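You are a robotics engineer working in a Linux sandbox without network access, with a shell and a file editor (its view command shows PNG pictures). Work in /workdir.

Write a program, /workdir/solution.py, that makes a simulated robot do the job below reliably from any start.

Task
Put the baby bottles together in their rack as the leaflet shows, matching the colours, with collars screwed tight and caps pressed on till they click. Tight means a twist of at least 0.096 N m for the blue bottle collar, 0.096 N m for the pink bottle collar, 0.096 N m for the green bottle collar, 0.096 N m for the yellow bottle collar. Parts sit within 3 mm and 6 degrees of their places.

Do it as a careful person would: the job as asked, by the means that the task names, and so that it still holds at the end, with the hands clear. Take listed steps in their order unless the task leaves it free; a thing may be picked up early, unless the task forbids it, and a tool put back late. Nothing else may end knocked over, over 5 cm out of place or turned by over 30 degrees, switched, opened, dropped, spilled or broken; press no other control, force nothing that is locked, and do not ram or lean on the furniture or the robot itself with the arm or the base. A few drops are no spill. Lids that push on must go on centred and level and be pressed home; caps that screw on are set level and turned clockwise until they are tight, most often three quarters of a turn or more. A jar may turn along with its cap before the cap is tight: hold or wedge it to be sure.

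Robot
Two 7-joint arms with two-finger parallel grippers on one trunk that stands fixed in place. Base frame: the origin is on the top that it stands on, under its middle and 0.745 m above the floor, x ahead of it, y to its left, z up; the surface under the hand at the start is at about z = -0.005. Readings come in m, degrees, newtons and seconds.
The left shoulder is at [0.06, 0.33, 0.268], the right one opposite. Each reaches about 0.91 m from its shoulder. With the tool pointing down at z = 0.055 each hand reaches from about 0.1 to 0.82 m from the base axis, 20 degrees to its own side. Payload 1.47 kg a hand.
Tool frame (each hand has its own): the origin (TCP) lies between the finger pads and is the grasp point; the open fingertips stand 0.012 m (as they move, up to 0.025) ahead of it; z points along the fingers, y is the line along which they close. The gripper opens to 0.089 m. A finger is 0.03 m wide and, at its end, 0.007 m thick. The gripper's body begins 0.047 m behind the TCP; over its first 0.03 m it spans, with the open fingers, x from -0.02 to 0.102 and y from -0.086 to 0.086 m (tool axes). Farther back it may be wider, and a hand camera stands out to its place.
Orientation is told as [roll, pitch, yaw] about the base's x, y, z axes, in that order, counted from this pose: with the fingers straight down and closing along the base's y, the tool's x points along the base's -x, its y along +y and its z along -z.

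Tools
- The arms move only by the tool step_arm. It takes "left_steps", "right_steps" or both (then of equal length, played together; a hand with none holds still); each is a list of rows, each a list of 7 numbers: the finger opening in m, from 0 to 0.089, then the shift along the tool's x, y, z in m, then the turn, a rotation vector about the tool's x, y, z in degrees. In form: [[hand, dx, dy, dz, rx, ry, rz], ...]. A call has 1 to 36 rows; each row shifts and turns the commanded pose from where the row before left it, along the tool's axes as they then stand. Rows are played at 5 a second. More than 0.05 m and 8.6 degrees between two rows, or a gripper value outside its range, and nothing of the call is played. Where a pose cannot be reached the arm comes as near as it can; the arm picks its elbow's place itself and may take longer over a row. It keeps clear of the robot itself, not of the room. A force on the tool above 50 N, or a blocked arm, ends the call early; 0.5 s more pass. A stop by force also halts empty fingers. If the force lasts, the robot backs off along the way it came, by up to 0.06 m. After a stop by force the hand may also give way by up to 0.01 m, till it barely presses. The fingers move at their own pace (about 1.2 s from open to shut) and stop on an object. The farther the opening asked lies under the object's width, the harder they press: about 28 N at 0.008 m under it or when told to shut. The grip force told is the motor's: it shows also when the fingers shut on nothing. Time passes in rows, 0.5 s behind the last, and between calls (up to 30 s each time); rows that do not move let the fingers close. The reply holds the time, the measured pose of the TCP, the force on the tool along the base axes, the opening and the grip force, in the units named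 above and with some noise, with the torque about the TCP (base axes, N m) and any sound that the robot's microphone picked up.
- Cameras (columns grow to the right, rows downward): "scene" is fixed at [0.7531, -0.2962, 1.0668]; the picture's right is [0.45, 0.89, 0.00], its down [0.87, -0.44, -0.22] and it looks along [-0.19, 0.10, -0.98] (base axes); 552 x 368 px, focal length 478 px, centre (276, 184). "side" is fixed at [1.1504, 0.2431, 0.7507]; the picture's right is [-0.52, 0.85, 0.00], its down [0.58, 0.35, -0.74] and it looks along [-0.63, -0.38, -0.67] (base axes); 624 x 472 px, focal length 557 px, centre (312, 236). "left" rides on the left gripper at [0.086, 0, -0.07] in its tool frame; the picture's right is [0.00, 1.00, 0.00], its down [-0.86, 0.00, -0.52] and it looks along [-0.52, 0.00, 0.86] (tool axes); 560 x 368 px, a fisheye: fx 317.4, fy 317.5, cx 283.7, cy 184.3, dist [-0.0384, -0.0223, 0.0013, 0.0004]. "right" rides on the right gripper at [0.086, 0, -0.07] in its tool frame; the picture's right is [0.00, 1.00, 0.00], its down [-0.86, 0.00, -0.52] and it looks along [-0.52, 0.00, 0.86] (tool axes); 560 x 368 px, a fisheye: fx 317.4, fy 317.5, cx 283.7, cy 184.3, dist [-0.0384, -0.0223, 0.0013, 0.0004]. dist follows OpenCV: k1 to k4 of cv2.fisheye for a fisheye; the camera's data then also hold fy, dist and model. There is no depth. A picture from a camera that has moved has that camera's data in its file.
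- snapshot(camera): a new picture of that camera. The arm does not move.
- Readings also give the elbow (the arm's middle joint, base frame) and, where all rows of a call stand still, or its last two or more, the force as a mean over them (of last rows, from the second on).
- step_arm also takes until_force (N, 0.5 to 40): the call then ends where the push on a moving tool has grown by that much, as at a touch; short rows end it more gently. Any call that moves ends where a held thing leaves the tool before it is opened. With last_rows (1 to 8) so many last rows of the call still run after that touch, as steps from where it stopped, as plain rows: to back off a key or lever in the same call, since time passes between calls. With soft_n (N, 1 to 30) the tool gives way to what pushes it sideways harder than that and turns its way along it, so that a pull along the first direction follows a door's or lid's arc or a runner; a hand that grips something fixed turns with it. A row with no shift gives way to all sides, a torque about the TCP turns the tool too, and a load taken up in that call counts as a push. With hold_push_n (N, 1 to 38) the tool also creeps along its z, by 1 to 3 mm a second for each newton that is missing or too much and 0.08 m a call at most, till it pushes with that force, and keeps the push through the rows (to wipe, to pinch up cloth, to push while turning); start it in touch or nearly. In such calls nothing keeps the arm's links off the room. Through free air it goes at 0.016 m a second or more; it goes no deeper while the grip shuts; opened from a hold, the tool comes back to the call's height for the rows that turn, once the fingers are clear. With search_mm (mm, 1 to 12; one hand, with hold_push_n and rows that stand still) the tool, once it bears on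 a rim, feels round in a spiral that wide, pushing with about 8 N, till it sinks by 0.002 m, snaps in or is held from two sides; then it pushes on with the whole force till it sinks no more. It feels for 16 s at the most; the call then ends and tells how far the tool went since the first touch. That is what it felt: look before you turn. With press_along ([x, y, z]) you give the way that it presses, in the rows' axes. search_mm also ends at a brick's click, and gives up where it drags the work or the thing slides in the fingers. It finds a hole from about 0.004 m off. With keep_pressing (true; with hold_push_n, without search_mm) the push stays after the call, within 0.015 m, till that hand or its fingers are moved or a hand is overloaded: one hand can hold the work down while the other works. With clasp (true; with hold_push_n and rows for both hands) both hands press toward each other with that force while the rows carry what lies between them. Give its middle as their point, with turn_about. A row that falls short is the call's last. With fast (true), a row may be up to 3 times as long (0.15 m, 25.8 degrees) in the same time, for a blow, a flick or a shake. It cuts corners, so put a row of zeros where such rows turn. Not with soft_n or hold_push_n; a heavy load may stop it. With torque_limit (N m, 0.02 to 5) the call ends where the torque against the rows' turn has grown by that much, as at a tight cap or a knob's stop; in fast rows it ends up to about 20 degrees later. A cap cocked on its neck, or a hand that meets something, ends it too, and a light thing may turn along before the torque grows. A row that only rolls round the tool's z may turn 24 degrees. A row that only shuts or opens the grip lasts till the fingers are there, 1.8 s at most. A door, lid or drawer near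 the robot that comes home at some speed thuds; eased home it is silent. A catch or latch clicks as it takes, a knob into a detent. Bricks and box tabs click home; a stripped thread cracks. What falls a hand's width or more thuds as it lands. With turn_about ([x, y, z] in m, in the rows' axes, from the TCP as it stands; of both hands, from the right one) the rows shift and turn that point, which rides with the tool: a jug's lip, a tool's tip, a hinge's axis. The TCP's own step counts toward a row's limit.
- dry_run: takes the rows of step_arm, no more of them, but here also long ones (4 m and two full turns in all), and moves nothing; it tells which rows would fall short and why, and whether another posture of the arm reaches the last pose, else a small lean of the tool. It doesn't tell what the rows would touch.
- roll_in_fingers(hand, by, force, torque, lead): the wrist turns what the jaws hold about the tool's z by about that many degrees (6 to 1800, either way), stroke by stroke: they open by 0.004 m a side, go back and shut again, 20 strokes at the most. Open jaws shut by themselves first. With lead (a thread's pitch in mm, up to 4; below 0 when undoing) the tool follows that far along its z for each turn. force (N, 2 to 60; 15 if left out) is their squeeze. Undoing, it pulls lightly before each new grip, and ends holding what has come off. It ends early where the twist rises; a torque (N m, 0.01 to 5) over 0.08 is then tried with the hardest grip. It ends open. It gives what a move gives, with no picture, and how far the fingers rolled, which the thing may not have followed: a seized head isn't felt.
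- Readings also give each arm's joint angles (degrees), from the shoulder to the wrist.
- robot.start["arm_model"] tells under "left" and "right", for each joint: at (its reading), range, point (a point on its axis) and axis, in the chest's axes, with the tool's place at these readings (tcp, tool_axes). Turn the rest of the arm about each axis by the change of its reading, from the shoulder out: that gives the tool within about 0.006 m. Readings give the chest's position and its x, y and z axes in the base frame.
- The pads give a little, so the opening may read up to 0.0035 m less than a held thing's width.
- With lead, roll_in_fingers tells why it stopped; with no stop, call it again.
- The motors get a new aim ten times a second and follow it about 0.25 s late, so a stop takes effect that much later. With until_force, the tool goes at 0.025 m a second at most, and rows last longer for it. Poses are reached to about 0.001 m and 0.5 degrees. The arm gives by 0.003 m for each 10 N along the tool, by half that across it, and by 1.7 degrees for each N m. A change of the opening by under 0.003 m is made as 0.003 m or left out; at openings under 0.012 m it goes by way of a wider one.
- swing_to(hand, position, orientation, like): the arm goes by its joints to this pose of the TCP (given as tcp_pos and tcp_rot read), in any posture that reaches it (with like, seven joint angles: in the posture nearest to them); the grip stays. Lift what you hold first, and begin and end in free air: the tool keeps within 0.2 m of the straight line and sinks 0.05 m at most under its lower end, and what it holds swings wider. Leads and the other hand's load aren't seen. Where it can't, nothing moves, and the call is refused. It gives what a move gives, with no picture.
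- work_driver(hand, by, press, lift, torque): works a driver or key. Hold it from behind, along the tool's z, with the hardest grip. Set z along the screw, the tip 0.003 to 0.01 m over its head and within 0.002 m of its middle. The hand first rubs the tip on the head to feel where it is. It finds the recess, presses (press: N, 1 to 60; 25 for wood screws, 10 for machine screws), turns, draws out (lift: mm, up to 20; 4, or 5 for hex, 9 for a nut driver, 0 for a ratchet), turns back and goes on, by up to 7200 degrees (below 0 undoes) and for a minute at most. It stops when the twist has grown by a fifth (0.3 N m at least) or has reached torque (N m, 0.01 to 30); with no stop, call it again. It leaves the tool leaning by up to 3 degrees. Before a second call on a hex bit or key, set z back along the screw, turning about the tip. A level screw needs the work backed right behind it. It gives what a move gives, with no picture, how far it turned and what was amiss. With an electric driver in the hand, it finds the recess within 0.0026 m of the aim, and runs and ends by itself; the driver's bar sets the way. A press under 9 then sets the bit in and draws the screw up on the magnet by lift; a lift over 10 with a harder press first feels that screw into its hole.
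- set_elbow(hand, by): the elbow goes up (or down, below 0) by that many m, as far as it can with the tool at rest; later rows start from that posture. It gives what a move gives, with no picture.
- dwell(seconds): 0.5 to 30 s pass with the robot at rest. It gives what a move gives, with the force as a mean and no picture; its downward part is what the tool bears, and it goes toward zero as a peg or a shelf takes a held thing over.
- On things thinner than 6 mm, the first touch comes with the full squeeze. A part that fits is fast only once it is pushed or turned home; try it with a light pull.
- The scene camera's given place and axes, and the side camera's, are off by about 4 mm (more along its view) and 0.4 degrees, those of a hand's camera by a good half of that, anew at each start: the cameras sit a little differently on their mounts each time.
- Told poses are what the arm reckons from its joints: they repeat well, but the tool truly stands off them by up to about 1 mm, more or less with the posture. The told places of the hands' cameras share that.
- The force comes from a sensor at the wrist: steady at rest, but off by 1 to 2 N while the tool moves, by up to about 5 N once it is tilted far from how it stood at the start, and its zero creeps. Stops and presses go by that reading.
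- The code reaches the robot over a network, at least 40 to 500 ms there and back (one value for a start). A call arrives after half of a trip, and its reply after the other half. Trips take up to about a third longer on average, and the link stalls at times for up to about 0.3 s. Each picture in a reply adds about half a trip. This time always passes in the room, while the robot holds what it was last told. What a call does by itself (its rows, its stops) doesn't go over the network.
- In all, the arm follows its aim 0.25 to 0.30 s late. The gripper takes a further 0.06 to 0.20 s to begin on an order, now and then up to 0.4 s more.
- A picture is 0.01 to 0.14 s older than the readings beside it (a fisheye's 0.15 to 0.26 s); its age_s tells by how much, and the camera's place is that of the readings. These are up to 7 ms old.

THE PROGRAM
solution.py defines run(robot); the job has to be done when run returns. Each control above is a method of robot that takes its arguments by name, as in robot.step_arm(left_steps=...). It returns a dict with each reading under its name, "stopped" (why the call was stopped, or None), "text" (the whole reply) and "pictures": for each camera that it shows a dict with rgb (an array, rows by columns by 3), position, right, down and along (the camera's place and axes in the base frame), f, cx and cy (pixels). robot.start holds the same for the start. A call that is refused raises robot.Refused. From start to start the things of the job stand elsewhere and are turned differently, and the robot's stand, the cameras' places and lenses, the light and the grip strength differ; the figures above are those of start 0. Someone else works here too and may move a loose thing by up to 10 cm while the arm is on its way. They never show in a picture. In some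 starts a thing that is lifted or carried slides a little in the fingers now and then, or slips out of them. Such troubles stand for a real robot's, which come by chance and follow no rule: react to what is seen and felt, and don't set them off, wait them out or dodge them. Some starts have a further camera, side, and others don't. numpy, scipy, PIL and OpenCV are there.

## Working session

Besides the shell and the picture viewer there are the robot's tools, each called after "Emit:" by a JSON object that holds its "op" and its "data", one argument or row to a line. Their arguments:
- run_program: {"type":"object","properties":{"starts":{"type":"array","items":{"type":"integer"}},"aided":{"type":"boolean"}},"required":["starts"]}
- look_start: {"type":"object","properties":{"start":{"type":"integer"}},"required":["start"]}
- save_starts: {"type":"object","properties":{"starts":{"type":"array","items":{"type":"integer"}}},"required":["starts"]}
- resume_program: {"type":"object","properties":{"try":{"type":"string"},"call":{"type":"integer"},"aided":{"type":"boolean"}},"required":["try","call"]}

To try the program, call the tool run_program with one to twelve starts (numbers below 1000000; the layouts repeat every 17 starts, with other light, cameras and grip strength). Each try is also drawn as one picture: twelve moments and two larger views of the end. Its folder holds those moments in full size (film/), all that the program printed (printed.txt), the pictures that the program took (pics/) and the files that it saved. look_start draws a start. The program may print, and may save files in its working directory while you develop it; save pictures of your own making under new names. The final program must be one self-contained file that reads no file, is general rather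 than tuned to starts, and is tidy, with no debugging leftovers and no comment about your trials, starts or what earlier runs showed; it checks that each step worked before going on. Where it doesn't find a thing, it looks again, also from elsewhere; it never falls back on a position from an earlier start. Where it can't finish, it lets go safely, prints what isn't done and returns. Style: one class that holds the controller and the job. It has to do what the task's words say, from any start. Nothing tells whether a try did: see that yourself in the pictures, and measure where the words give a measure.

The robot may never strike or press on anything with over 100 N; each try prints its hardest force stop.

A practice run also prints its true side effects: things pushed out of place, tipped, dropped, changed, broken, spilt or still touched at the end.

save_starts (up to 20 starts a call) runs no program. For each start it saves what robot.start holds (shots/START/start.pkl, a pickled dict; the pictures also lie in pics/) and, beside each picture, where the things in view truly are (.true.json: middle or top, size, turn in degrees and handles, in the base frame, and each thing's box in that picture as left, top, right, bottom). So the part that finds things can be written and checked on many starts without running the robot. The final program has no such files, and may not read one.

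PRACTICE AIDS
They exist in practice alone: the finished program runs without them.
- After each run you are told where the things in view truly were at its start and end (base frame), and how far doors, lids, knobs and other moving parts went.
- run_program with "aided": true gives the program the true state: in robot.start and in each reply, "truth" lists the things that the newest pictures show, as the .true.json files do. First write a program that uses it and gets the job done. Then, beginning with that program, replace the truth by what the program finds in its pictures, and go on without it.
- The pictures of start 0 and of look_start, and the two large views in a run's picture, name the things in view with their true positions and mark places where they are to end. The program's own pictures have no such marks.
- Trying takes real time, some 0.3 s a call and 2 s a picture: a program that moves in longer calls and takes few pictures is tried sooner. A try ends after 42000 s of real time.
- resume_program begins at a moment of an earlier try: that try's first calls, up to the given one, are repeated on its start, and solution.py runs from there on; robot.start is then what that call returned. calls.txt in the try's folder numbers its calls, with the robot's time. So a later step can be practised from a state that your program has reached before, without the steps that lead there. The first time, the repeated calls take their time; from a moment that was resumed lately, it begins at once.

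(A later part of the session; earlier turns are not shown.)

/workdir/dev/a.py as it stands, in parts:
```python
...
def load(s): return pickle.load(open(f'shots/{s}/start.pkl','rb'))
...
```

View /workdir/dev/m_side0.png

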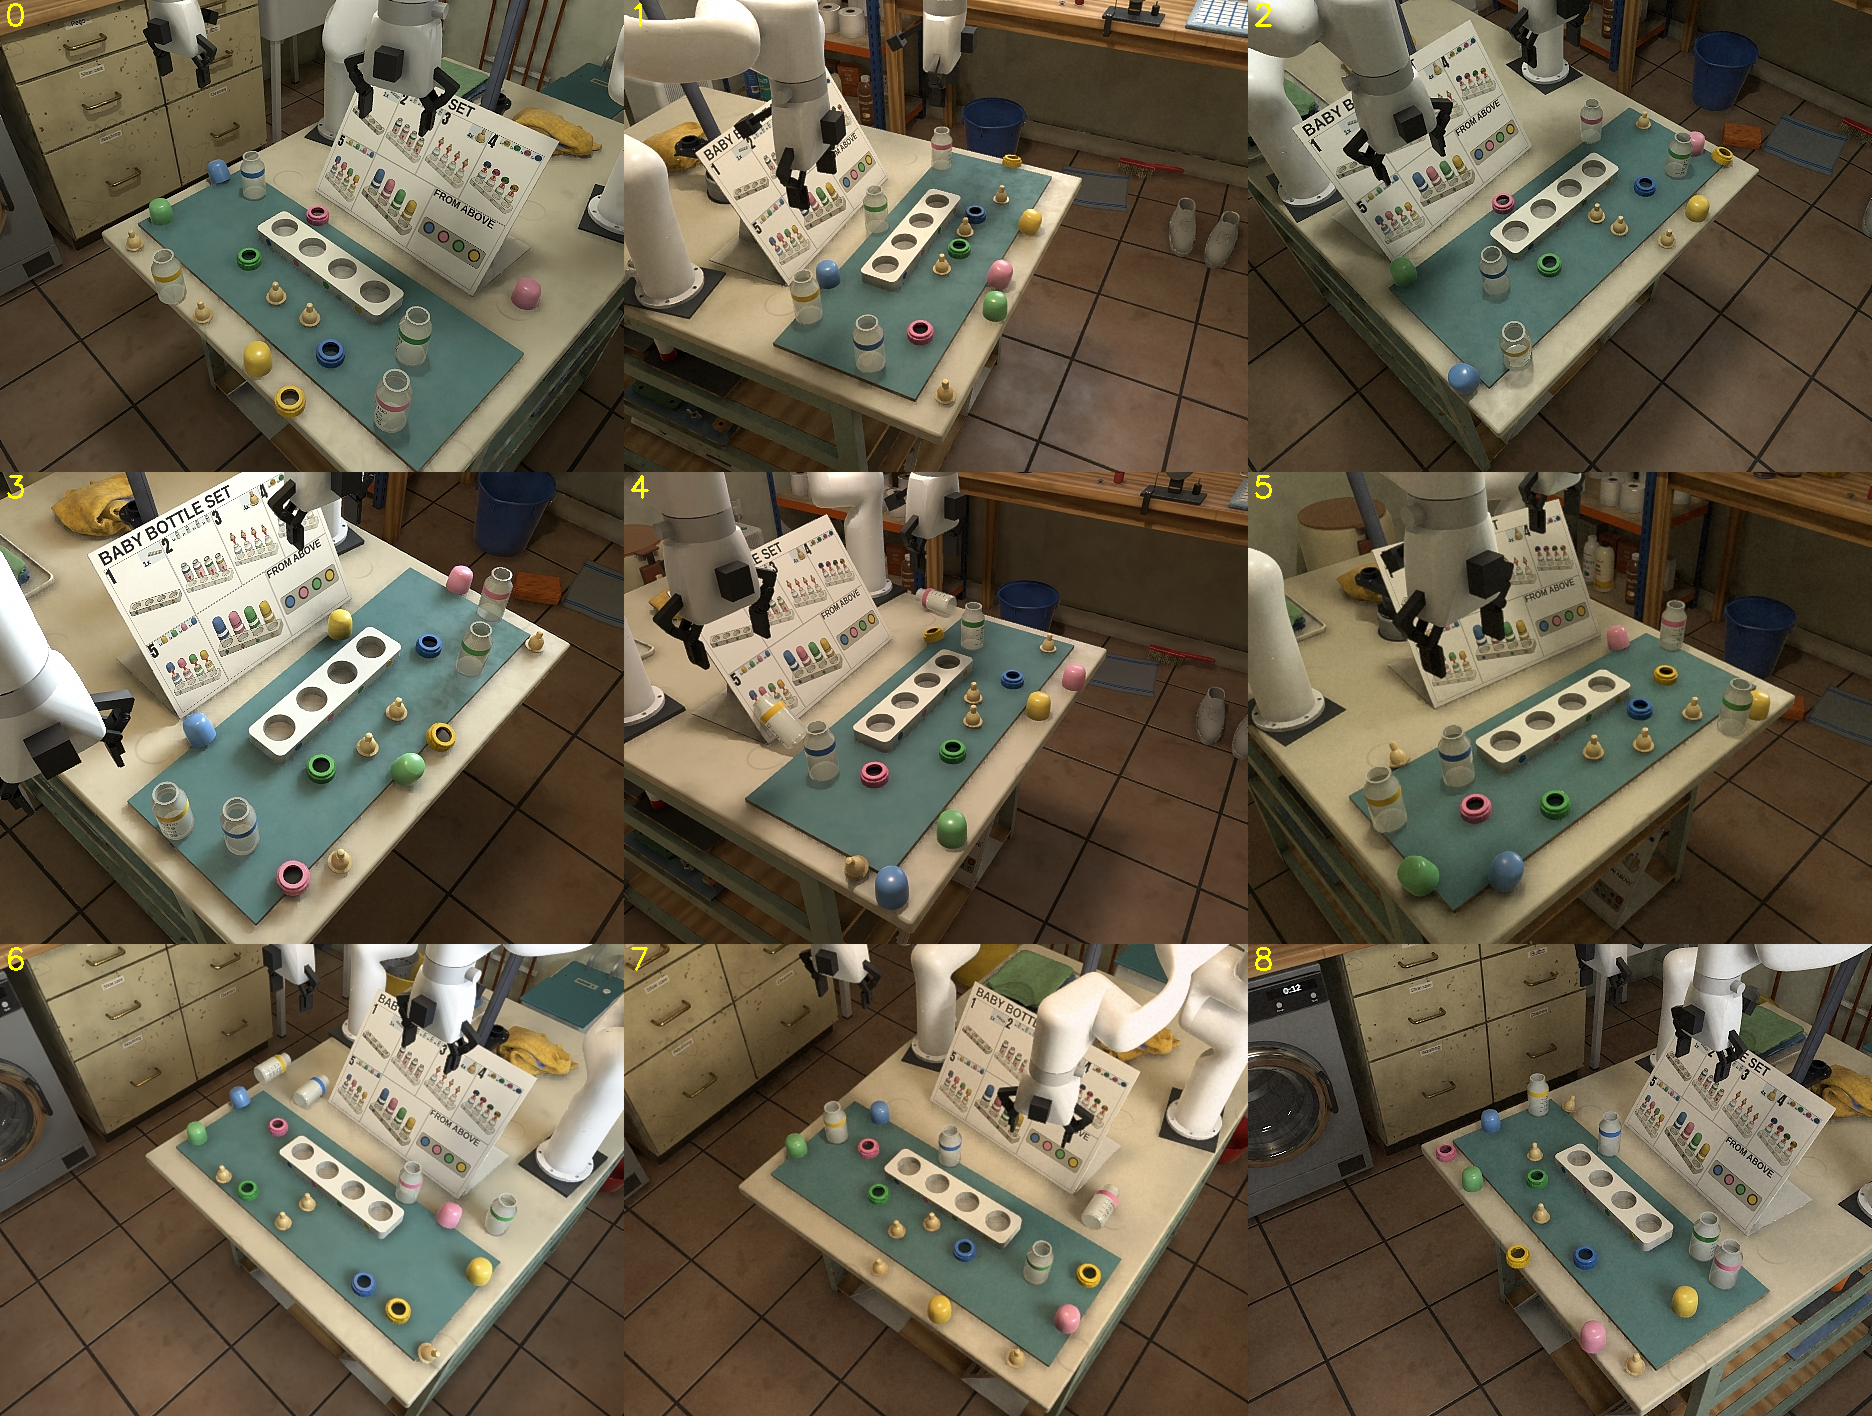

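View /workdir/dev/m_scene0.png

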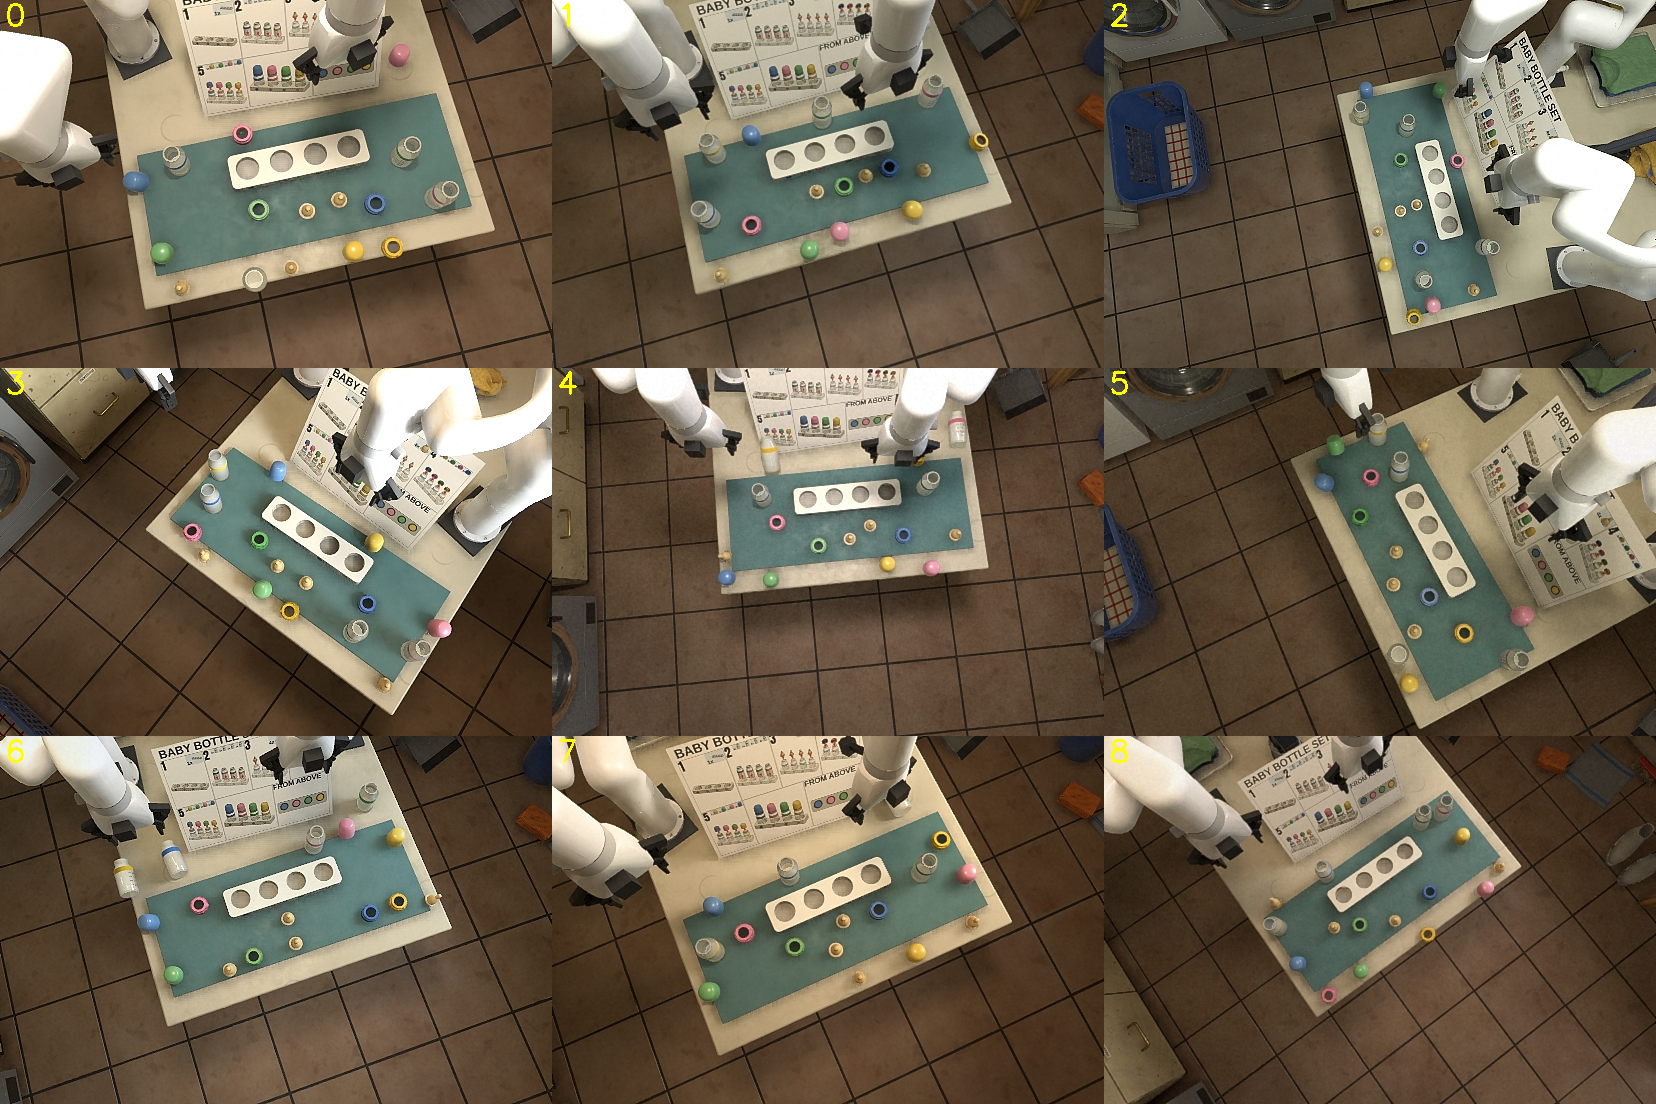

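View /workdir/dev/m_scene1.png

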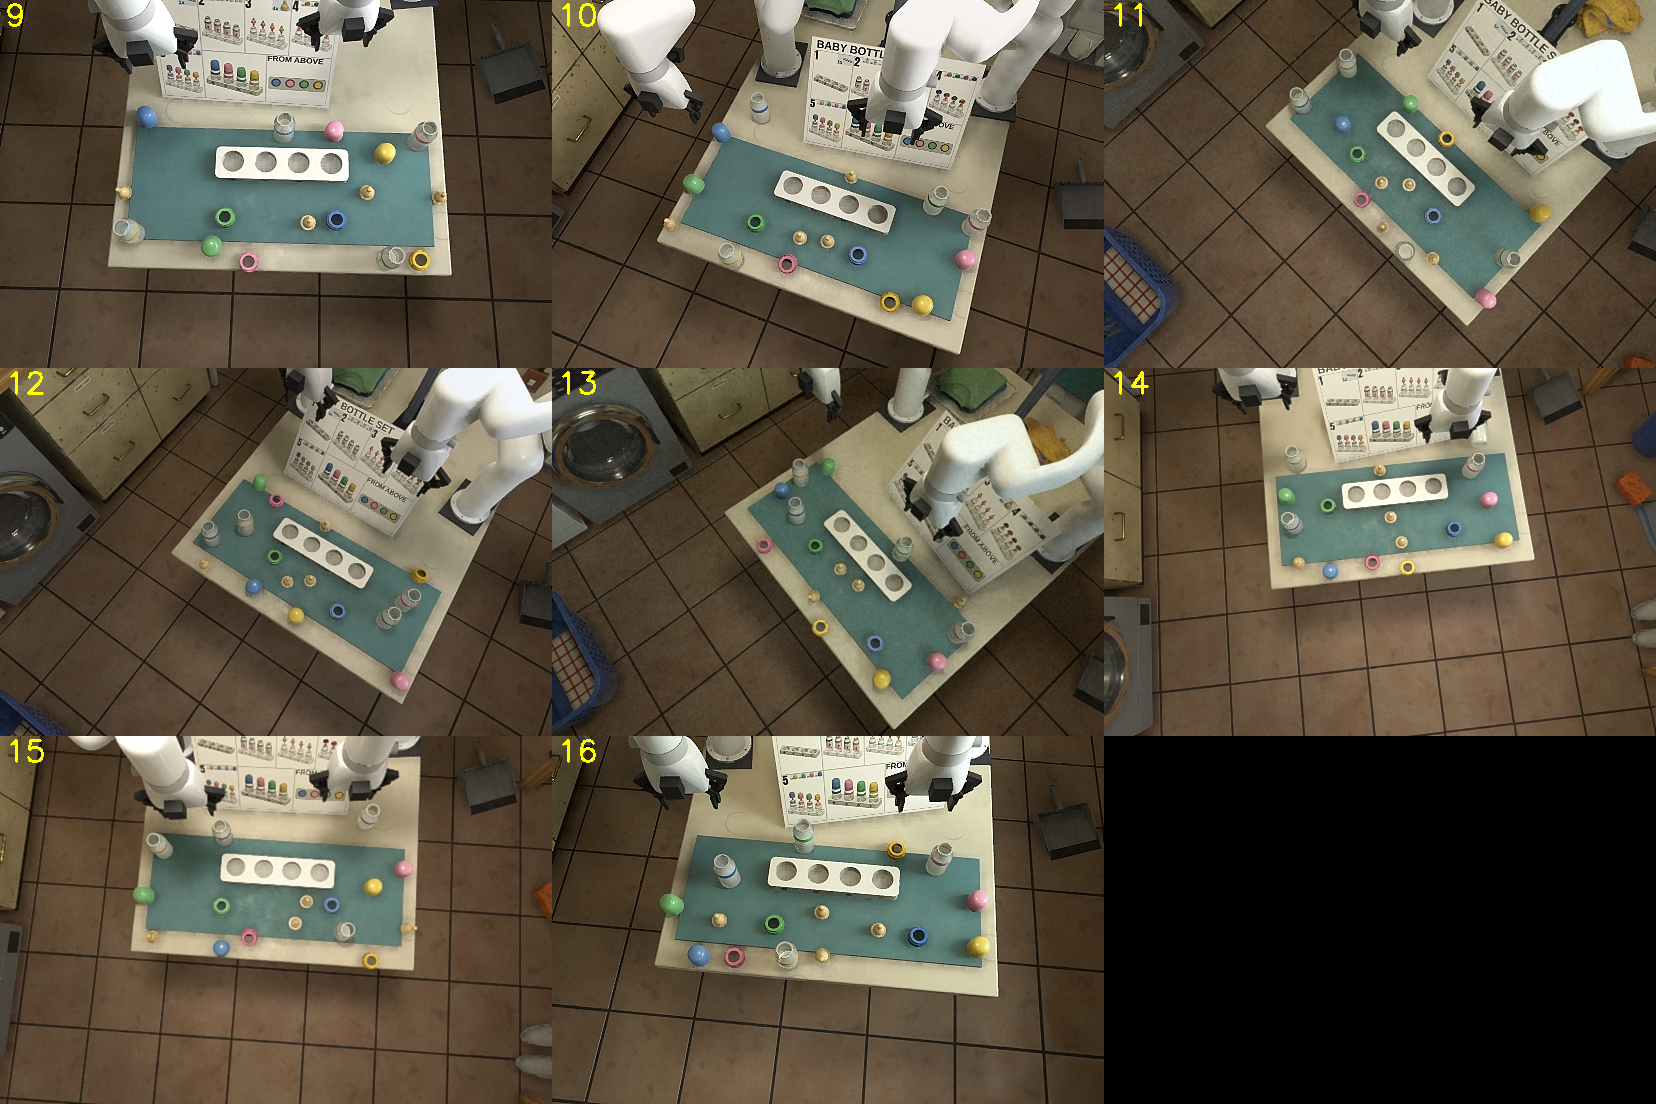

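```bash
cd /workdir; cat > dev/b.py <<'E'
import pickle, numpy as np, cv2, json,glob
def truth(s):
    T={}
    for f in glob.glob(f'shots/{s}/pics/*.true.json'):
        for t in json.load(open(f))['things']:
            T[(t['name'],tuple(t['centre']))]=t
    return sorted(T.values(),key=lambda t:(t['name'].split()[-1],t['name']))
if __name__=='__main__':
  for s in range(17):
    print('---',s)
    for t in truth(s):
        print(f"{t['name']:22s}",t['centre'],t['size'],t['yaw'],t['tilt'],t['foot_top_z'],{k:v for k,v in t.items() if k not in ('name','centre','size','yaw','tilt','foot_top_z','box')} or '')
E
python3 dev/b.py
```

```text
--- 0
blue baby bottle       [0.398, -0.36, 0.054] [0.05, 0.05, 0.099] -20.0 0 [0.004, 0.103] 
green baby bottle      [0.61, 0.101, 0.054] [0.05, 0.05, 0.099] 37.0 0 [0.004, 0.103] 
pink baby bottle       [0.729, 0.12, 0.054] [0.05, 0.05, 0.099] 67.0 0 [0.004, 0.103] 
yellow baby bottle     [0.707, -0.321, 0.045] [0.05, 0.05, 0.099] -22.0 0 [-0.005, 0.094] 
blue bottle cap        [0.391, -0.465, 0.023] [0.046, 0.046, 0.042] -25.0 22 [-0.006, 0.053] 
green bottle cap       [0.563, -0.476, 0.025] [0.046, 0.046, 0.042] -19.0 0 [0.004, 0.046] 
pink bottle cap        [0.389, 0.225, 0.016] [0.046, 0.046, 0.042] 108.0 0 [-0.005, 0.037] 
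yellow bottle cap      [0.749, -0.102, 0.016] [0.046, 0.046, 0.042] 97.0 0 [-0.005, 0.037] 
blue bottle collar     [0.679, -0.008, 0.014] [0.047, 0.047, 0.019] 168.0 0 [0.004, 0.023] 
green bottle collar    [0.573, -0.246, 0.014] [0.047, 0.047, 0.019] -99.0 0 [0.004, 0.023] 
pink bottle collar     [0.398, -0.201, 0.014] [0.047, 0.047, 0.019] -152.0 0 [0.004, 0.023] 
yellow bottle collar   [0.781, -0.02, 0.005] [0.047, 0.047, 0.019] -142.0 0 [-0.005, 0.014] 
bottle teat            [0.649, -0.471, 0.016] [0.036, 0.035, 0.042] -109.0 0 [-0.005, 0.037] 
bottle teat            [0.624, -0.151, 0.025] [0.036, 0.035, 0.042] -141.0 0 [0.004, 0.046] 
bottle teat            [0.634, -0.075, 0.025] [0.036, 0.035, 0.042] -163.0 0 [0.004, 0.046] 
bottle teat            [0.718, -0.241, 0.016] [0.036, 0.035, 0.042] 175.0 0 [-0.005, 0.037] 
--- 1
blue baby bottle       [0.501, -0.407, 0.053] [0.05, 0.05, 0.099] -129.0 0 [0.004, 0.103] 
green baby bottle      [0.382, -0.051, 0.053] [0.05, 0.05, 0.099] -131.0 0 [0.004, 0.103] 
pink baby bottle       [0.448, 0.224, 0.053] [0.05, 0.05, 0.099] 87.0 0 [0.004, 0.103] 
yellow baby bottle     [0.354, -0.334, 0.053] [0.05, 0.05, 0.099] -136.0 0 [0.004, 0.103] 
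blue bottle cap        [0.349, -0.235, 0.025] [0.046, 0.046, 0.042] -69.0 0 [0.004, 0.046] 
green bottle cap       [0.676, -0.223, 0.016] [0.046, 0.046, 0.042] -105.0 0 [-0.005, 0.037] 
pink bottle cap        [0.669, -0.139, 0.02] [0.046, 0.046, 0.042] 6.0 14 [-0.007, 0.048] 
yellow bottle cap      [0.696, 0.042, 0.021] [0.046, 0.046, 0.042] 132.0 14 [-0.008, 0.049] 
blue bottle collar     [0.575, 0.042, 0.013] [0.047, 0.047, 0.019] -26.0 0 [0.004, 0.023] 
green bottle collar    [0.57, -0.081, 0.013] [0.047, 0.047, 0.019] -95.0 0 [0.004, 0.023] 
pink bottle collar     [0.563, -0.323, 0.013] [0.047, 0.047, 0.019] -80.0 0 [0.004, 0.023] 
yellow bottle collar   [0.61, 0.284, 0.01] [0.047, 0.047, 0.019] 93.0 15 [-0.006, 0.026] 
bottle teat            [0.639, -0.433, 0.016] [0.036, 0.035, 0.042] -25.0 0 [-0.005, 0.037] 
bottle teat            [0.552, -0.147, 0.025] [0.036, 0.035, 0.042] -135.0 0 [0.004, 0.046] 
bottle teat            [0.567, -0.019, 0.025] [0.036, 0.035, 0.042] 2.0 0 [0.004, 0.046] 
bottle teat            [0.617, 0.118, 0.025] [0.036, 0.035, 0.042] 109.0 0 [0.004, 0.046] 
--- 2
blue baby bottle       [0.533, -0.166, 0.057] [0.05, 0.05, 0.099] -91.0 0 [0.008, 0.107] 
green baby bottle      [0.544, 0.31, 0.057] [0.05, 0.05, 0.099] 72.0 0 [0.008, 0.107] 
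pink baby bottle       [0.341, 0.24, 0.057] [0.05, 0.05, 0.099] -171.0 0 [0.008, 0.107] 
yellow baby bottle     [0.676, -0.224, 0.057] [0.05, 0.05, 0.099] 119.0 0 [0.008, 0.107] 
blue bottle cap        [0.652, -0.317, 0.024] [0.046, 0.046, 0.042] 18.0 13 [-0.002, 0.051] 
green bottle cap       [0.406, -0.288, 0.029] [0.046, 0.046, 0.042] 108.0 0 [0.008, 0.05] 
pink bottle cap        [0.522, 0.392, 0.029] [0.046, 0.046, 0.042] -172.0 0 [0.008, 0.05] 
yellow bottle cap      [0.652, 0.259, 0.02] [0.046, 0.046, 0.042] -55.0 0 [-0.001, 0.041] 
blue bottle collar     [0.538, 0.221, 0.017] [0.047, 0.047, 0.019] 20.0 0 [0.008, 0.027] 
green bottle collar    [0.565, -0.065, 0.017] [0.047, 0.047, 0.019] -131.0 0 [0.008, 0.027] 
pink bottle collar     [0.383, -0.041, 0.017] [0.047, 0.047, 0.019] 161.0 0 [0.008, 0.027] 
yellow bottle collar   [0.583, 0.423, 0.015] [0.047, 0.047, 0.019] -87.0 18 [-0.003, 0.033] 
bottle teat            [0.664, 0.156, 0.02] [0.036, 0.035, 0.042] -108.0 0 [-0.001, 0.041] 
bottle teat            [0.531, 0.086, 0.029] [0.036, 0.035, 0.042] -103.0 0 [0.008, 0.05] 
bottle teat            [0.585, 0.1, 0.029] [0.036, 0.035, 0.042] 97.0 0 [0.008, 0.05] 
bottle teat            [0.391, 0.364, 0.029] [0.036, 0.035, 0.042] -76.0 0 [0.008, 0.05] 
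--- 3
blue baby bottle       [0.576, -0.173, 0.049] [0.05, 0.05, 0.099] -26.0 0 [0.0, 0.099] 
green baby bottle      [0.525, 0.33, 0.049] [0.05, 0.05, 0.099] -90.0 0 [0.0, 0.099] 
pink baby bottle       [0.449, 0.455, 0.049] [0.05, 0.05, 0.099] -134.0 0 [0.0, 0.099] 
yellow baby bottle     [0.499, -0.239, 0.049] [0.05, 0.05, 0.099] 52.0 0 [0.0, 0.099] 
blue bottle cap        [0.375, -0.133, 0.019] [0.046, 0.046, 0.042] 128.0 23 [-0.012, 0.05] 
green bottle cap       [0.629, 0.098, 0.018] [0.046, 0.046, 0.042] 18.0 19 [-0.01, 0.046] 
pink bottle cap        [0.356, 0.461, 0.016] [0.046, 0.046, 0.042] 21.0 13 [-0.01, 0.043] 
yellow bottle cap      [0.321, 0.194, 0.021] [0.046, 0.046, 0.042] -44.0 0 [0.0, 0.042] 
blue bottle collar     [0.449, 0.3, 0.009] [0.047, 0.047, 0.019] -14.0 0 [0.0, 0.019] 
green bottle collar    [0.546, -0.01, 0.009] [0.047, 0.047, 0.019] 108.0 0 [0.0, 0.019] 
pink bottle collar     [0.668, -0.146, 0.009] [0.047, 0.047, 0.019] 40.0 0 [0.0, 0.019] 
yellow bottle collar   [0.609, 0.186, 0.006] [0.047, 0.047, 0.019] 41.0 16 [-0.012, 0.025] 
bottle teat            [0.683, -0.075, 0.012] [0.036, 0.035, 0.042] 100.0 0 [-0.009, 0.033] 
bottle teat            [0.556, 0.075, 0.021] [0.036, 0.035, 0.042] -43.0 0 [0.0, 0.042] 
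bottle teat            [0.529, 0.158, 0.021] [0.036, 0.035, 0.042] 61.0 0 [0.0, 0.042] 
bottle teat            [0.553, 0.469, 0.012] [0.036, 0.035, 0.042] -19.0 0 [-0.009, 0.033] 
--- 4
blue baby bottle       [0.487, -0.223, 0.05] [0.05, 0.05, 0.099] -135.0 0 [0.0, 0.099] 
green baby bottle      [0.445, 0.26, 0.05] [0.05, 0.05, 0.099] 85.0 0 [0.0, 0.099] 
pink baby bottle       [0.263, 0.359, 0.016] [0.05, 0.05, 0.099] 92.0 90 [-0.013, 0.045] 
yellow baby bottle     [0.361, -0.205, 0.039] [0.05, 0.05, 0.099] -11.0 51 [-0.015, 0.093] 
blue bottle cap        [0.727, -0.323, 0.012] [0.046, 0.046, 0.042] -86.0 0 [-0.009, 0.033] 
green bottle cap       [0.73, -0.193, 0.012] [0.046, 0.046, 0.042] -155.0 0 [-0.009, 0.033] 
pink bottle cap        [0.688, 0.277, 0.012] [0.046, 0.046, 0.042] 39.0 0 [-0.009, 0.033] 
yellow bottle cap      [0.68, 0.148, 0.012] [0.046, 0.046, 0.042] 51.0 0 [-0.009, 0.033] 
blue bottle collar     [0.593, 0.194, 0.01] [0.047, 0.047, 0.019] -2.0 0 [0.0, 0.019] 
green bottle collar    [0.629, -0.056, 0.01] [0.047, 0.047, 0.019] 89.0 0 [0.0, 0.019] 
pink bottle collar     [0.562, -0.18, 0.01] [0.047, 0.047, 0.019] 97.0 0 [0.0, 0.019] 
yellow bottle collar   [0.353, 0.238, 0.008] [0.047, 0.047, 0.019] -166.0 18 [-0.009, 0.024] 
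bottle teat            [0.665, -0.333, 0.016] [0.036, 0.035, 0.042] -34.0 23 [-0.013, 0.045] 
bottle teat            [0.606, 0.036, 0.021] [0.036, 0.035, 0.042] -108.0 0 [0.0, 0.042] 
bottle teat            [0.565, 0.096, 0.021] [0.036, 0.035, 0.042] 15.0 0 [0.0, 0.042] 
bottle teat            [0.588, 0.349, 0.021] [0.036, 0.035, 0.042] -74.0 0 [0.0, 0.042] 
--- 5
blue baby bottle       [0.445, -0.277, 0.057] [0.05, 0.05, 0.099] -65.0 0 [0.008, 0.107] 
green baby bottle      [0.742, 0.11, 0.048] [0.05, 0.05, 0.099] 179.0 0 [-0.001, 0.098] 
pink baby bottle       [0.527, 0.282, 0.057] [0.05, 0.05, 0.099] 61.0 0 [0.008, 0.107] 
yellow baby bottle     [0.426, -0.404, 0.057] [0.05, 0.05, 0.099] -40.0 0 [0.008, 0.107] 
blue bottle cap        [0.631, -0.376, 0.026] [0.046, 0.046, 0.042] 84.0 20 [-0.002, 0.054] 
green bottle cap       [0.539, -0.453, 0.027] [0.046, 0.046, 0.042] -85.0 23 [-0.004, 0.057] 
pink bottle cap        [0.431, 0.22, 0.026] [0.046, 0.046, 0.042] 180.0 20 [-0.003, 0.055] 
yellow bottle cap      [0.759, 0.18, 0.02] [0.046, 0.046, 0.042] -10.0 0 [-0.001, 0.041] 
blue bottle collar     [0.591, 0.044, 0.017] [0.047, 0.047, 0.019] -108.0 0 [0.008, 0.027] 
green bottle collar    [0.607, -0.237, 0.017] [0.047, 0.047, 0.019] 111.0 0 [0.008, 0.027] 
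pink bottle collar     [0.515, -0.314, 0.017] [0.047, 0.047, 0.019] 178.0 0 [0.008, 0.027] 
yellow bottle collar   [0.577, 0.167, 0.017] [0.047, 0.047, 0.019] -67.0 0 [0.008, 0.027] 
bottle teat            [0.331, -0.306, 0.023] [0.036, 0.035, 0.042] -82.0 23 [-0.005, 0.051] 
bottle teat            [0.586, -0.102, 0.029] [0.036, 0.035, 0.042] 126.0 0 [0.008, 0.05] 
bottle teat            [0.645, -0.036, 0.029] [0.036, 0.035, 0.042] 128.0 0 [0.008, 0.05] 
bottle teat            [0.673, 0.091, 0.029] [0.036, 0.035, 0.042] -13.0 0 [0.008, 0.05] 
--- 6
blue baby bottle       [0.352, -0.223, 0.016] [0.05, 0.05, 0.099] -80.0 90 [-0.019, 0.052] 
green baby bottle      [0.323, 0.335, 0.041] [0.05, 0.05, 0.099] -94.0 0 [-0.009, 0.09] 
pink baby bottle       [0.409, 0.159, 0.05] [0.05, 0.05, 0.099] 8.0 0 [0.0, 0.099] 
yellow baby bottle     [0.372, -0.36, 0.016] [0.05, 0.05, 0.099] 94.0 90 [-0.015, 0.048] 
blue bottle cap        [0.509, -0.325, 0.02] [0.046, 0.046, 0.042] 88.0 23 [-0.01, 0.049] 
green bottle cap       [0.661, -0.29, 0.021] [0.046, 0.046, 0.042] 174.0 0 [0.0, 0.042] 
pink bottle cap        [0.387, 0.259, 0.019] [0.046, 0.046, 0.042] -117.0 20 [-0.012, 0.05] 
yellow bottle cap      [0.448, 0.383, 0.021] [0.046, 0.046, 0.042] -172.0 0 [0.0, 0.042] 
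blue bottle collar     [0.634, 0.252, 0.01] [0.047, 0.047, 0.019] 141.0 0 [0.0, 0.019] 
green bottle collar    [0.667, -0.078, 0.01] [0.047, 0.047, 0.019] 72.0 0 [0.0, 0.019] 
pink bottle collar     [0.496, -0.185, 0.01] [0.047, 0.047, 0.019] -147.0 0 [0.0, 0.019] 
yellow bottle collar   [0.624, 0.333, 0.01] [0.047, 0.047, 0.019] -108.0 0 [0.0, 0.019] 
bottle teat            [0.684, -0.147, 0.021] [0.036, 0.035, 0.042] -7.0 0 [0.0, 0.042] 
bottle teat            [0.661, 0.038, 0.021] [0.036, 0.035, 0.042] 92.0 0 [0.0, 0.042] 
bottle teat            [0.591, 0.035, 0.021] [0.036, 0.035, 0.042] -42.0 0 [0.0, 0.042] 
bottle teat            [0.641, 0.429, 0.016] [0.036, 0.035, 0.042] -44.0 30 [-0.015, 0.046] 
--- 7
blue baby bottle       [0.397, -0.157, 0.054] [0.05, 0.05, 0.099] -73.0 0 [0.004, 0.103] 
green baby bottle      [0.601, 0.109, 0.054] [0.05, 0.05, 0.099] 174.0 0 [0.004, 0.103] 
pink baby bottle       [0.402, 0.19, 0.02] [0.05, 0.05, 0.099] 78.0 90 [-0.015, 0.056] 
yellow baby bottle     [0.434, -0.42, 0.054] [0.05, 0.05, 0.099] -22.0 0 [0.004, 0.103] 
blue bottle cap        [0.343, -0.356, 0.025] [0.046, 0.046, 0.042] 88.0 0 [0.004, 0.046] 
green bottle cap       [0.507, -0.486, 0.025] [0.046, 0.046, 0.042] -18.0 0 [0.004, 0.046] 
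pink bottle cap        [0.677, 0.192, 0.025] [0.046, 0.046, 0.042] -125.0 0 [0.004, 0.046] 
yellow bottle cap      [0.748, -0.037, 0.016] [0.046, 0.046, 0.042] -137.0 0 [-0.005, 0.037] 
blue bottle collar     [0.608, -0.04, 0.014] [0.047, 0.047, 0.019] -101.0 0 [0.004, 0.023] 
green bottle collar    [0.55, -0.259, 0.014] [0.047, 0.047, 0.019] -146.0 0 [0.004, 0.023] 
pink bottle collar     [0.444, -0.336, 0.014] [0.047, 0.047, 0.019] -30.0 0 [0.004, 0.023] 
yellow bottle collar   [0.568, 0.206, 0.014] [0.047, 0.047, 0.019] 131.0 0 [0.004, 0.023] 
bottle teat            [0.708, -0.184, 0.016] [0.036, 0.035, 0.042] -58.0 0 [-0.005, 0.037] 
bottle teat            [0.619, -0.185, 0.025] [0.036, 0.035, 0.042] 75.0 0 [0.004, 0.046] 
bottle teat            [0.574, -0.126, 0.025] [0.036, 0.035, 0.042] 78.0 0 [0.004, 0.046] 
bottle teat            [0.78, 0.127, 0.016] [0.036, 0.035, 0.042] 137.0 0 [-0.005, 0.037] 
--- 8
blue baby bottle       [0.432, -0.148, 0.055] [0.05, 0.05, 0.099] -124.0 0 [0.006, 0.105] 
green baby bottle      [0.475, 0.194, 0.055] [0.05, 0.05, 0.099] -162.0 0 [0.006, 0.105] 
pink baby bottle       [0.491, 0.264, 0.055] [0.05, 0.05, 0.099] -87.0 0 [0.006, 0.105] 
yellow baby bottle     [0.479, -0.361, 0.055] [0.05, 0.05, 0.099] -170.0 0 [0.006, 0.105] 
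blue bottle cap        [0.605, -0.379, 0.027] [0.046, 0.046, 0.042] -58.0 0 [0.006, 0.048] 
green bottle cap       [0.737, -0.241, 0.018] [0.046, 0.046, 0.042] 80.0 0 [-0.003, 0.039] 
pink bottle cap        [0.767, 0.222, 0.018] [0.046, 0.046, 0.042] -112.0 0 [-0.003, 0.039] 
yellow bottle cap      [0.592, 0.266, 0.027] [0.046, 0.046, 0.042] 100.0 0 [0.006, 0.048] 
blue bottle collar     [0.67, 0.076, 0.015] [0.047, 0.047, 0.019] 23.0 0 [0.006, 0.025] 
green bottle collar    [0.623, -0.159, 0.015] [0.047, 0.047, 0.019] 23.0 0 [0.006, 0.025] 
pink bottle collar     [0.737, -0.36, 0.006] [0.047, 0.047, 0.019] -84.0 0 [-0.003, 0.016] 
yellow bottle collar   [0.77, -0.01, 0.006] [0.047, 0.047, 0.019] 136.0 0 [-0.003, 0.016] 
bottle teat            [0.407, -0.327, 0.021] [0.036, 0.035, 0.042] -41.0 23 [-0.008, 0.05] 
bottle teat            [0.581, -0.227, 0.027] [0.036, 0.035, 0.042] -128.0 0 [0.006, 0.048] 
bottle teat            [0.677, -0.065, 0.027] [0.036, 0.035, 0.042] 135.0 0 [0.006, 0.048] 
bottle teat            [0.74, 0.303, 0.018] [0.036, 0.035, 0.042] -172.0 0 [-0.003, 0.039] 
--- 9
blue baby bottle       [0.469, -0.064, 0.058] [0.05, 0.05, 0.099] 157.0 0 [0.009, 0.108] 
green baby bottle      [0.798, 0.14, 0.049] [0.05, 0.05, 0.099] -5.0 0 [0.0, 0.099] 
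pink baby bottle       [0.523, 0.261, 0.058] [0.05, 0.05, 0.099] -60.0 0 [0.009, 0.108] 
yellow baby bottle     [0.679, -0.436, 0.058] [0.05, 0.05, 0.099] -16.0 0 [0.009, 0.108] 
blue bottle cap        [0.393, -0.397, 0.025] [0.046, 0.046, 0.042] 162.0 13 [-0.001, 0.052] 
green bottle cap       [0.729, -0.26, 0.026] [0.046, 0.046, 0.042] 165.0 16 [-0.001, 0.054] 
pink bottle cap        [0.48, 0.058, 0.03] [0.046, 0.046, 0.042] 121.0 0 [0.009, 0.051] 
yellow bottle cap      [0.548, 0.173, 0.03] [0.046, 0.046, 0.042] -145.0 0 [0.009, 0.051] 
blue bottle collar     [0.697, 0.035, 0.018] [0.047, 0.047, 0.019] 83.0 0 [0.009, 0.028] 
green bottle collar    [0.663, -0.223, 0.018] [0.047, 0.047, 0.019] 83.0 0 [0.009, 0.028] 
pink bottle collar     [0.771, -0.177, 0.009] [0.047, 0.047, 0.019] -20.0 0 [0.0, 0.019] 
yellow bottle collar   [0.808, 0.215, 0.009] [0.047, 0.047, 0.019] 27.0 0 [0.0, 0.019] 
bottle teat            [0.577, -0.461, 0.023] [0.036, 0.035, 0.042] -101.0 11 [-0.001, 0.047] 
bottle teat            [0.638, 0.117, 0.03] [0.036, 0.035, 0.042] 2.0 0 [0.009, 0.051] 
bottle teat            [0.695, -0.031, 0.03] [0.036, 0.035, 0.042] 10.0 0 [0.009, 0.051] 
bottle teat            [0.665, 0.29, 0.021] [0.036, 0.035, 0.042] -74.0 0 [0.0, 0.042] 
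--- 10
blue baby bottle       [0.265, -0.34, 0.04] [0.05, 0.05, 0.099] -104.0 0 [-0.009, 0.09] 
green baby bottle      [0.457, 0.175, 0.049] [0.05, 0.05, 0.099] -106.0 0 [0.0, 0.099] 
pink baby bottle       [0.498, 0.279, 0.049] [0.05, 0.05, 0.099] -133.0 0 [0.0, 0.099] 
yellow baby bottle     [0.693, -0.301, 0.04] [0.05, 0.05, 0.099] -175.0 0 [-0.009, 0.09] 
blue bottle cap        [0.349, -0.437, 0.016] [0.046, 0.046, 0.042] 101.0 13 [-0.012, 0.044] 
green bottle cap       [0.518, -0.462, 0.018] [0.046, 0.046, 0.042] 117.0 19 [-0.012, 0.048] 
pink bottle cap        [0.589, 0.265, 0.021] [0.046, 0.046, 0.042] 126.0 0 [0.0, 0.042] 
yellow bottle cap      [0.718, 0.171, 0.021] [0.046, 0.046, 0.042] 156.0 0 [0.0, 0.042] 
blue bottle collar     [0.626, 0.002, 0.009] [0.047, 0.047, 0.019] 16.0 0 [0.0, 0.019] 
green bottle collar    [0.592, -0.27, 0.009] [0.047, 0.047, 0.019] 19.0 0 [0.0, 0.019] 
pink bottle collar     [0.68, -0.166, 0.007] [0.047, 0.047, 0.019] -155.0 18 [-0.012, 0.026] 
yellow bottle collar   [0.724, 0.095, 0.007] [0.047, 0.047, 0.019] -107.0 18 [-0.01, 0.024] 
bottle teat            [0.634, -0.49, 0.012] [0.036, 0.035, 0.042] -2.0 0 [-0.009, 0.033] 
bottle teat            [0.608, -0.15, 0.021] [0.036, 0.035, 0.042] -170.0 0 [0.0, 0.042] 
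bottle teat            [0.605, -0.08, 0.021] [0.036, 0.035, 0.042] 9.0 0 [0.0, 0.042] 
bottle teat            [0.416, -0.05, 0.021] [0.036, 0.035, 0.042] -162.0 0 [0.0, 0.042] 
--- 11
blue baby bottle       [0.542, -0.434, 0.056] [0.05, 0.05, 0.099] -147.0 0 [0.007, 0.106] 
green baby bottle      [0.54, 0.268, 0.056] [0.05, 0.05, 0.099] 46.0 0 [0.007, 0.106] 
pink baby bottle       [0.69, 0.043, 0.047] [0.05, 0.05, 0.099] -80.0 0 [-0.002, 0.097] 
yellow baby bottle     [0.377, -0.399, 0.056] [0.05, 0.05, 0.099] 16.0 0 [0.007, 0.106] 
blue bottle cap        [0.518, -0.308, 0.028] [0.046, 0.046, 0.042] -70.0 0 [0.007, 0.049] 
green bottle cap       [0.353, -0.193, 0.028] [0.046, 0.046, 0.042] -129.0 0 [0.007, 0.049] 
pink bottle cap        [0.657, 0.295, 0.023] [0.046, 0.046, 0.042] 0.0 13 [-0.003, 0.05] 
yellow bottle cap      [0.378, 0.278, 0.023] [0.046, 0.046, 0.042] -156.0 14 [-0.004, 0.051] 
blue bottle collar     [0.567, 0.05, 0.016] [0.047, 0.047, 0.019] -14.0 0 [0.007, 0.026] 
green bottle collar    [0.559, -0.223, 0.016] [0.047, 0.047, 0.019] 124.0 0 [0.007, 0.026] 
pink bottle collar     [0.651, -0.134, 0.012] [0.047, 0.047, 0.019] -138.0 13 [-0.005, 0.028] 
yellow bottle collar   [0.369, -0.051, 0.016] [0.047, 0.047, 0.019] 21.0 0 [0.007, 0.026] 
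bottle teat            [0.676, -0.042, 0.019] [0.036, 0.035, 0.042] -150.0 0 [-0.002, 0.04] 
bottle teat            [0.581, -0.12, 0.028] [0.036, 0.035, 0.042] 83.0 0 [0.007, 0.049] 
bottle teat            [0.538, -0.055, 0.028] [0.036, 0.035, 0.042] 158.0 0 [0.007, 0.049] 
bottle teat            [0.66, 0.119, 0.028] [0.036, 0.035, 0.042] -178.0 0 [0.007, 0.049] 
--- 12
blue baby bottle       [0.698, -0.213, 0.051] [0.05, 0.05, 0.099] -164.0 0 [0.001, 0.1] 
green baby bottle      [0.552, 0.337, 0.051] [0.05, 0.05, 0.099] -173.0 0 [0.001, 0.1] 
pink baby bottle       [0.476, 0.348, 0.051] [0.05, 0.05, 0.099] -177.0 0 [0.001, 0.1] 
yellow baby bottle     [0.603, -0.16, 0.051] [0.05, 0.05, 0.099] 98.0 0 [0.001, 0.1] 
blue bottle cap        [0.73, -0.012, 0.018] [0.046, 0.046, 0.042] -121.0 14 [-0.01, 0.047] 
green bottle cap       [0.45, -0.239, 0.02] [0.046, 0.046, 0.042] 172.0 20 [-0.01, 0.049] 
pink bottle cap        [0.663, 0.461, 0.018] [0.046, 0.046, 0.042] 128.0 12 [-0.008, 0.043] 
yellow bottle cap      [0.713, 0.137, 0.018] [0.046, 0.046, 0.042] -80.0 13 [-0.008, 0.043] 
blue bottle collar     [0.623, 0.22, 0.011] [0.047, 0.047, 0.019] 98.0 0 [0.001, 0.02] 
green bottle collar    [0.617, -0.027, 0.011] [0.047, 0.047, 0.019] -173.0 0 [0.001, 0.02] 
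pink bottle collar     [0.464, -0.154, 0.011] [0.047, 0.047, 0.019] -40.0 0 [0.001, 0.02] 
yellow bottle collar   [0.369, 0.338, 0.008] [0.047, 0.047, 0.019] 114.0 18 [-0.01, 0.026] 
bottle teat            [0.774, -0.174, 0.013] [0.036, 0.035, 0.042] -62.0 0 [-0.008, 0.034] 
bottle teat            [0.65, 0.052, 0.022] [0.036, 0.035, 0.042] 98.0 0 [0.001, 0.043] 
bottle teat            [0.602, 0.101, 0.022] [0.036, 0.035, 0.042] -103.0 0 [0.001, 0.043] 
bottle teat            [0.432, 0.023, 0.022] [0.036, 0.035, 0.042] 158.0 0 [0.001, 0.043] 
--- 13
blue baby bottle       [0.62, -0.216, 0.053] [0.05, 0.05, 0.099] -56.0 0 [0.003, 0.102] 
green baby bottle      [0.451, 0.071, 0.053] [0.05, 0.05, 0.099] -97.0 0 [0.003, 0.102] 
pink baby bottle       [0.492, 0.342, 0.053] [0.05, 0.05, 0.099] 30.0 0 [0.003, 0.102] 
yellow baby bottle     [0.532, -0.316, 0.053] [0.05, 0.05, 0.099] -179.0 0 [0.003, 0.102] 
blue bottle cap        [0.607, -0.318, 0.024] [0.046, 0.046, 0.042] 111.0 0 [0.003, 0.045] 
green bottle cap       [0.433, -0.301, 0.022] [0.046, 0.046, 0.042] -48.0 19 [-0.009, 0.052] 
pink bottle cap        [0.587, 0.359, 0.024] [0.046, 0.046, 0.042] -82.0 0 [0.003, 0.045] 
yellow bottle cap      [0.733, 0.301, 0.021] [0.046, 0.046, 0.042] -132.0 18 [-0.009, 0.051] 
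blue bottle collar     [0.684, 0.222, 0.013] [0.047, 0.047, 0.019] 178.0 0 [0.003, 0.022] 
green bottle collar    [0.638, -0.103, 0.013] [0.047, 0.047, 0.019] -56.0 0 [0.003, 0.022] 
pink bottle collar     [0.756, -0.205, 0.004] [0.047, 0.047, 0.019] 64.0 0 [-0.006, 0.013] 
yellow bottle collar   [0.772, 0.096, 0.004] [0.047, 0.047, 0.019] 104.0 0 [-0.006, 0.013] 
bottle teat            [0.74, 0.014, 0.019] [0.036, 0.035, 0.042] 72.0 23 [-0.009, 0.047] 
bottle teat            [0.614, 0.069, 0.024] [0.036, 0.035, 0.042] -48.0 0 [0.003, 0.045] 
bottle teat            [0.623, -0.001, 0.024] [0.036, 0.035, 0.042] 124.0 0 [0.003, 0.045] 
bottle teat            [0.416, 0.284, 0.015] [0.036, 0.035, 0.042] 5.0 0 [-0.006, 0.036] 
--- 14
blue baby bottle       [0.568, -0.309, 0.055] [0.05, 0.05, 0.099] -158.0 0 [0.005, 0.104] 
green baby bottle      [0.331, 0.287, 0.021] [0.05, 0.05, 0.099] -97.0 90 [-0.01, 0.052] 
pink baby bottle       [0.457, 0.241, 0.055] [0.05, 0.05, 0.099] 171.0 0 [0.005, 0.104] 
yellow baby bottle     [0.37, -0.285, 0.046] [0.05, 0.05, 0.099] 9.0 0 [-0.004, 0.095] 
blue bottle cap        [0.718, -0.218, 0.017] [0.046, 0.046, 0.042] -125.0 0 [-0.004, 0.038] 
green bottle cap       [0.477, -0.327, 0.026] [0.046, 0.046, 0.042] 135.0 0 [0.005, 0.047] 
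pink bottle cap        [0.56, 0.28, 0.026] [0.046, 0.046, 0.042] -162.0 0 [0.005, 0.047] 
yellow bottle cap      [0.687, 0.303, 0.026] [0.046, 0.046, 0.042] -143.0 0 [0.005, 0.047] 
blue bottle collar     [0.633, 0.163, 0.015] [0.047, 0.047, 0.019] -113.0 0 [0.005, 0.024] 
green bottle collar    [0.52, -0.205, 0.015] [0.047, 0.047, 0.019] 46.0 0 [0.005, 0.024] 
pink bottle collar     [0.705, -0.092, 0.01] [0.047, 0.047, 0.019] -1.0 13 [-0.004, 0.025] 
yellow bottle collar   [0.732, 0.01, 0.006] [0.047, 0.047, 0.019] 138.0 0 [-0.004, 0.015] 
bottle teat            [0.682, -0.309, 0.026] [0.036, 0.035, 0.042] 120.0 0 [0.005, 0.047] 
bottle teat            [0.575, -0.022, 0.026] [0.036, 0.035, 0.042] -93.0 0 [0.005, 0.047] 
bottle teat            [0.655, 0.002, 0.026] [0.036, 0.035, 0.042] 108.0 0 [0.005, 0.047] 
bottle teat            [0.424, -0.037, 0.026] [0.036, 0.035, 0.042] 158.0 0 [0.005, 0.047] 
--- 15
blue baby bottle       [0.365, -0.196, 0.053] [0.05, 0.05, 0.099] 65.0 0 [0.003, 0.102] 
green baby bottle      [0.652, 0.122, 0.053] [0.05, 0.05, 0.099] 158.0 0 [0.003, 0.102] 
pink baby bottle       [0.338, 0.211, 0.044] [0.05, 0.05, 0.099] 119.0 0 [-0.006, 0.093] 
yellow baby bottle     [0.394, -0.37, 0.053] [0.05, 0.05, 0.099] -2.0 0 [0.003, 0.102] 
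blue bottle cap        [0.681, -0.215, 0.015] [0.046, 0.046, 0.042] 7.0 0 [-0.006, 0.036] 
green bottle cap       [0.523, -0.427, 0.022] [0.046, 0.046, 0.042] -21.0 21 [-0.008, 0.051] 
pink bottle cap        [0.484, 0.304, 0.024] [0.046, 0.046, 0.042] 90.0 0 [0.003, 0.045] 
yellow bottle cap      [0.531, 0.215, 0.024] [0.046, 0.046, 0.042] 134.0 0 [0.003, 0.045] 
blue bottle collar     [0.576, 0.097, 0.013] [0.047, 0.047, 0.019] 96.0 0 [0.003, 0.022] 
green bottle collar    [0.563, -0.209, 0.013] [0.047, 0.047, 0.019] 92.0 0 [0.003, 0.022] 
pink bottle collar     [0.655, -0.136, 0.011] [0.047, 0.047, 0.019] 167.0 21 [-0.007, 0.029] 
yellow bottle collar   [0.735, 0.198, 0.004] [0.047, 0.047, 0.019] -39.0 0 [-0.006, 0.013] 
bottle teat            [0.64, -0.408, 0.015] [0.036, 0.035, 0.042] -97.0 0 [-0.006, 0.036] 
bottle teat            [0.562, 0.028, 0.024] [0.036, 0.035, 0.042] -26.0 0 [0.003, 0.045] 
bottle teat            [0.621, -0.007, 0.024] [0.036, 0.035, 0.042] 148.0 0 [0.003, 0.045] 
bottle teat            [0.651, 0.31, 0.019] [0.036, 0.035, 0.042] 118.0 25 [-0.011, 0.048] 
--- 16
blue baby bottle       [0.476, -0.304, 0.057] [0.05, 0.05, 0.099] -134.0 0 [0.007, 0.106] 
green baby bottle      [0.385, -0.121, 0.057] [0.05, 0.05, 0.099] 65.0 0 [0.007, 0.106] 
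pink baby bottle       [0.454, 0.204, 0.057] [0.05, 0.05, 0.099] -97.0 0 [0.007, 0.106] 
yellow baby bottle     [0.683, -0.161, 0.048] [0.05, 0.05, 0.099] 17.0 0 [-0.002, 0.097] 
blue bottle cap        [0.669, -0.367, 0.019] [0.046, 0.046, 0.042] 85.0 0 [-0.002, 0.04] 
green bottle cap       [0.544, -0.44, 0.024] [0.046, 0.046, 0.042] -161.0 13 [-0.004, 0.051] 
pink bottle cap        [0.552, 0.292, 0.028] [0.046, 0.046, 0.042] -77.0 0 [0.007, 0.049] 
yellow bottle cap      [0.666, 0.278, 0.028] [0.046, 0.046, 0.042] -77.0 0 [0.007, 0.049] 
blue bottle collar     [0.635, 0.143, 0.017] [0.047, 0.047, 0.019] -114.0 0 [0.007, 0.026] 
green bottle collar    [0.598, -0.194, 0.017] [0.047, 0.047, 0.019] 83.0 0 [0.007, 0.026] 
pink bottle collar     [0.674, -0.285, 0.008] [0.047, 0.047, 0.019] 138.0 0 [-0.002, 0.017] 
yellow bottle collar   [0.408, 0.109, 0.017] [0.047, 0.047, 0.019] -82.0 0 [0.007, 0.026] 
bottle teat            [0.584, -0.324, 0.028] [0.036, 0.035, 0.042] -160.0 0 [0.007, 0.049] 
bottle teat            [0.569, -0.081, 0.028] [0.036, 0.035, 0.042] 76.0 0 [0.007, 0.049] 
bottle teat            [0.617, 0.051, 0.028] [0.036, 0.035, 0.042] 11.0 0 [0.007, 0.049] 
bottle teat            [0.682, -0.082, 0.023] [0.036, 0.035, 0.042] -108.0 28 [-0.006, 0.051] 
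```

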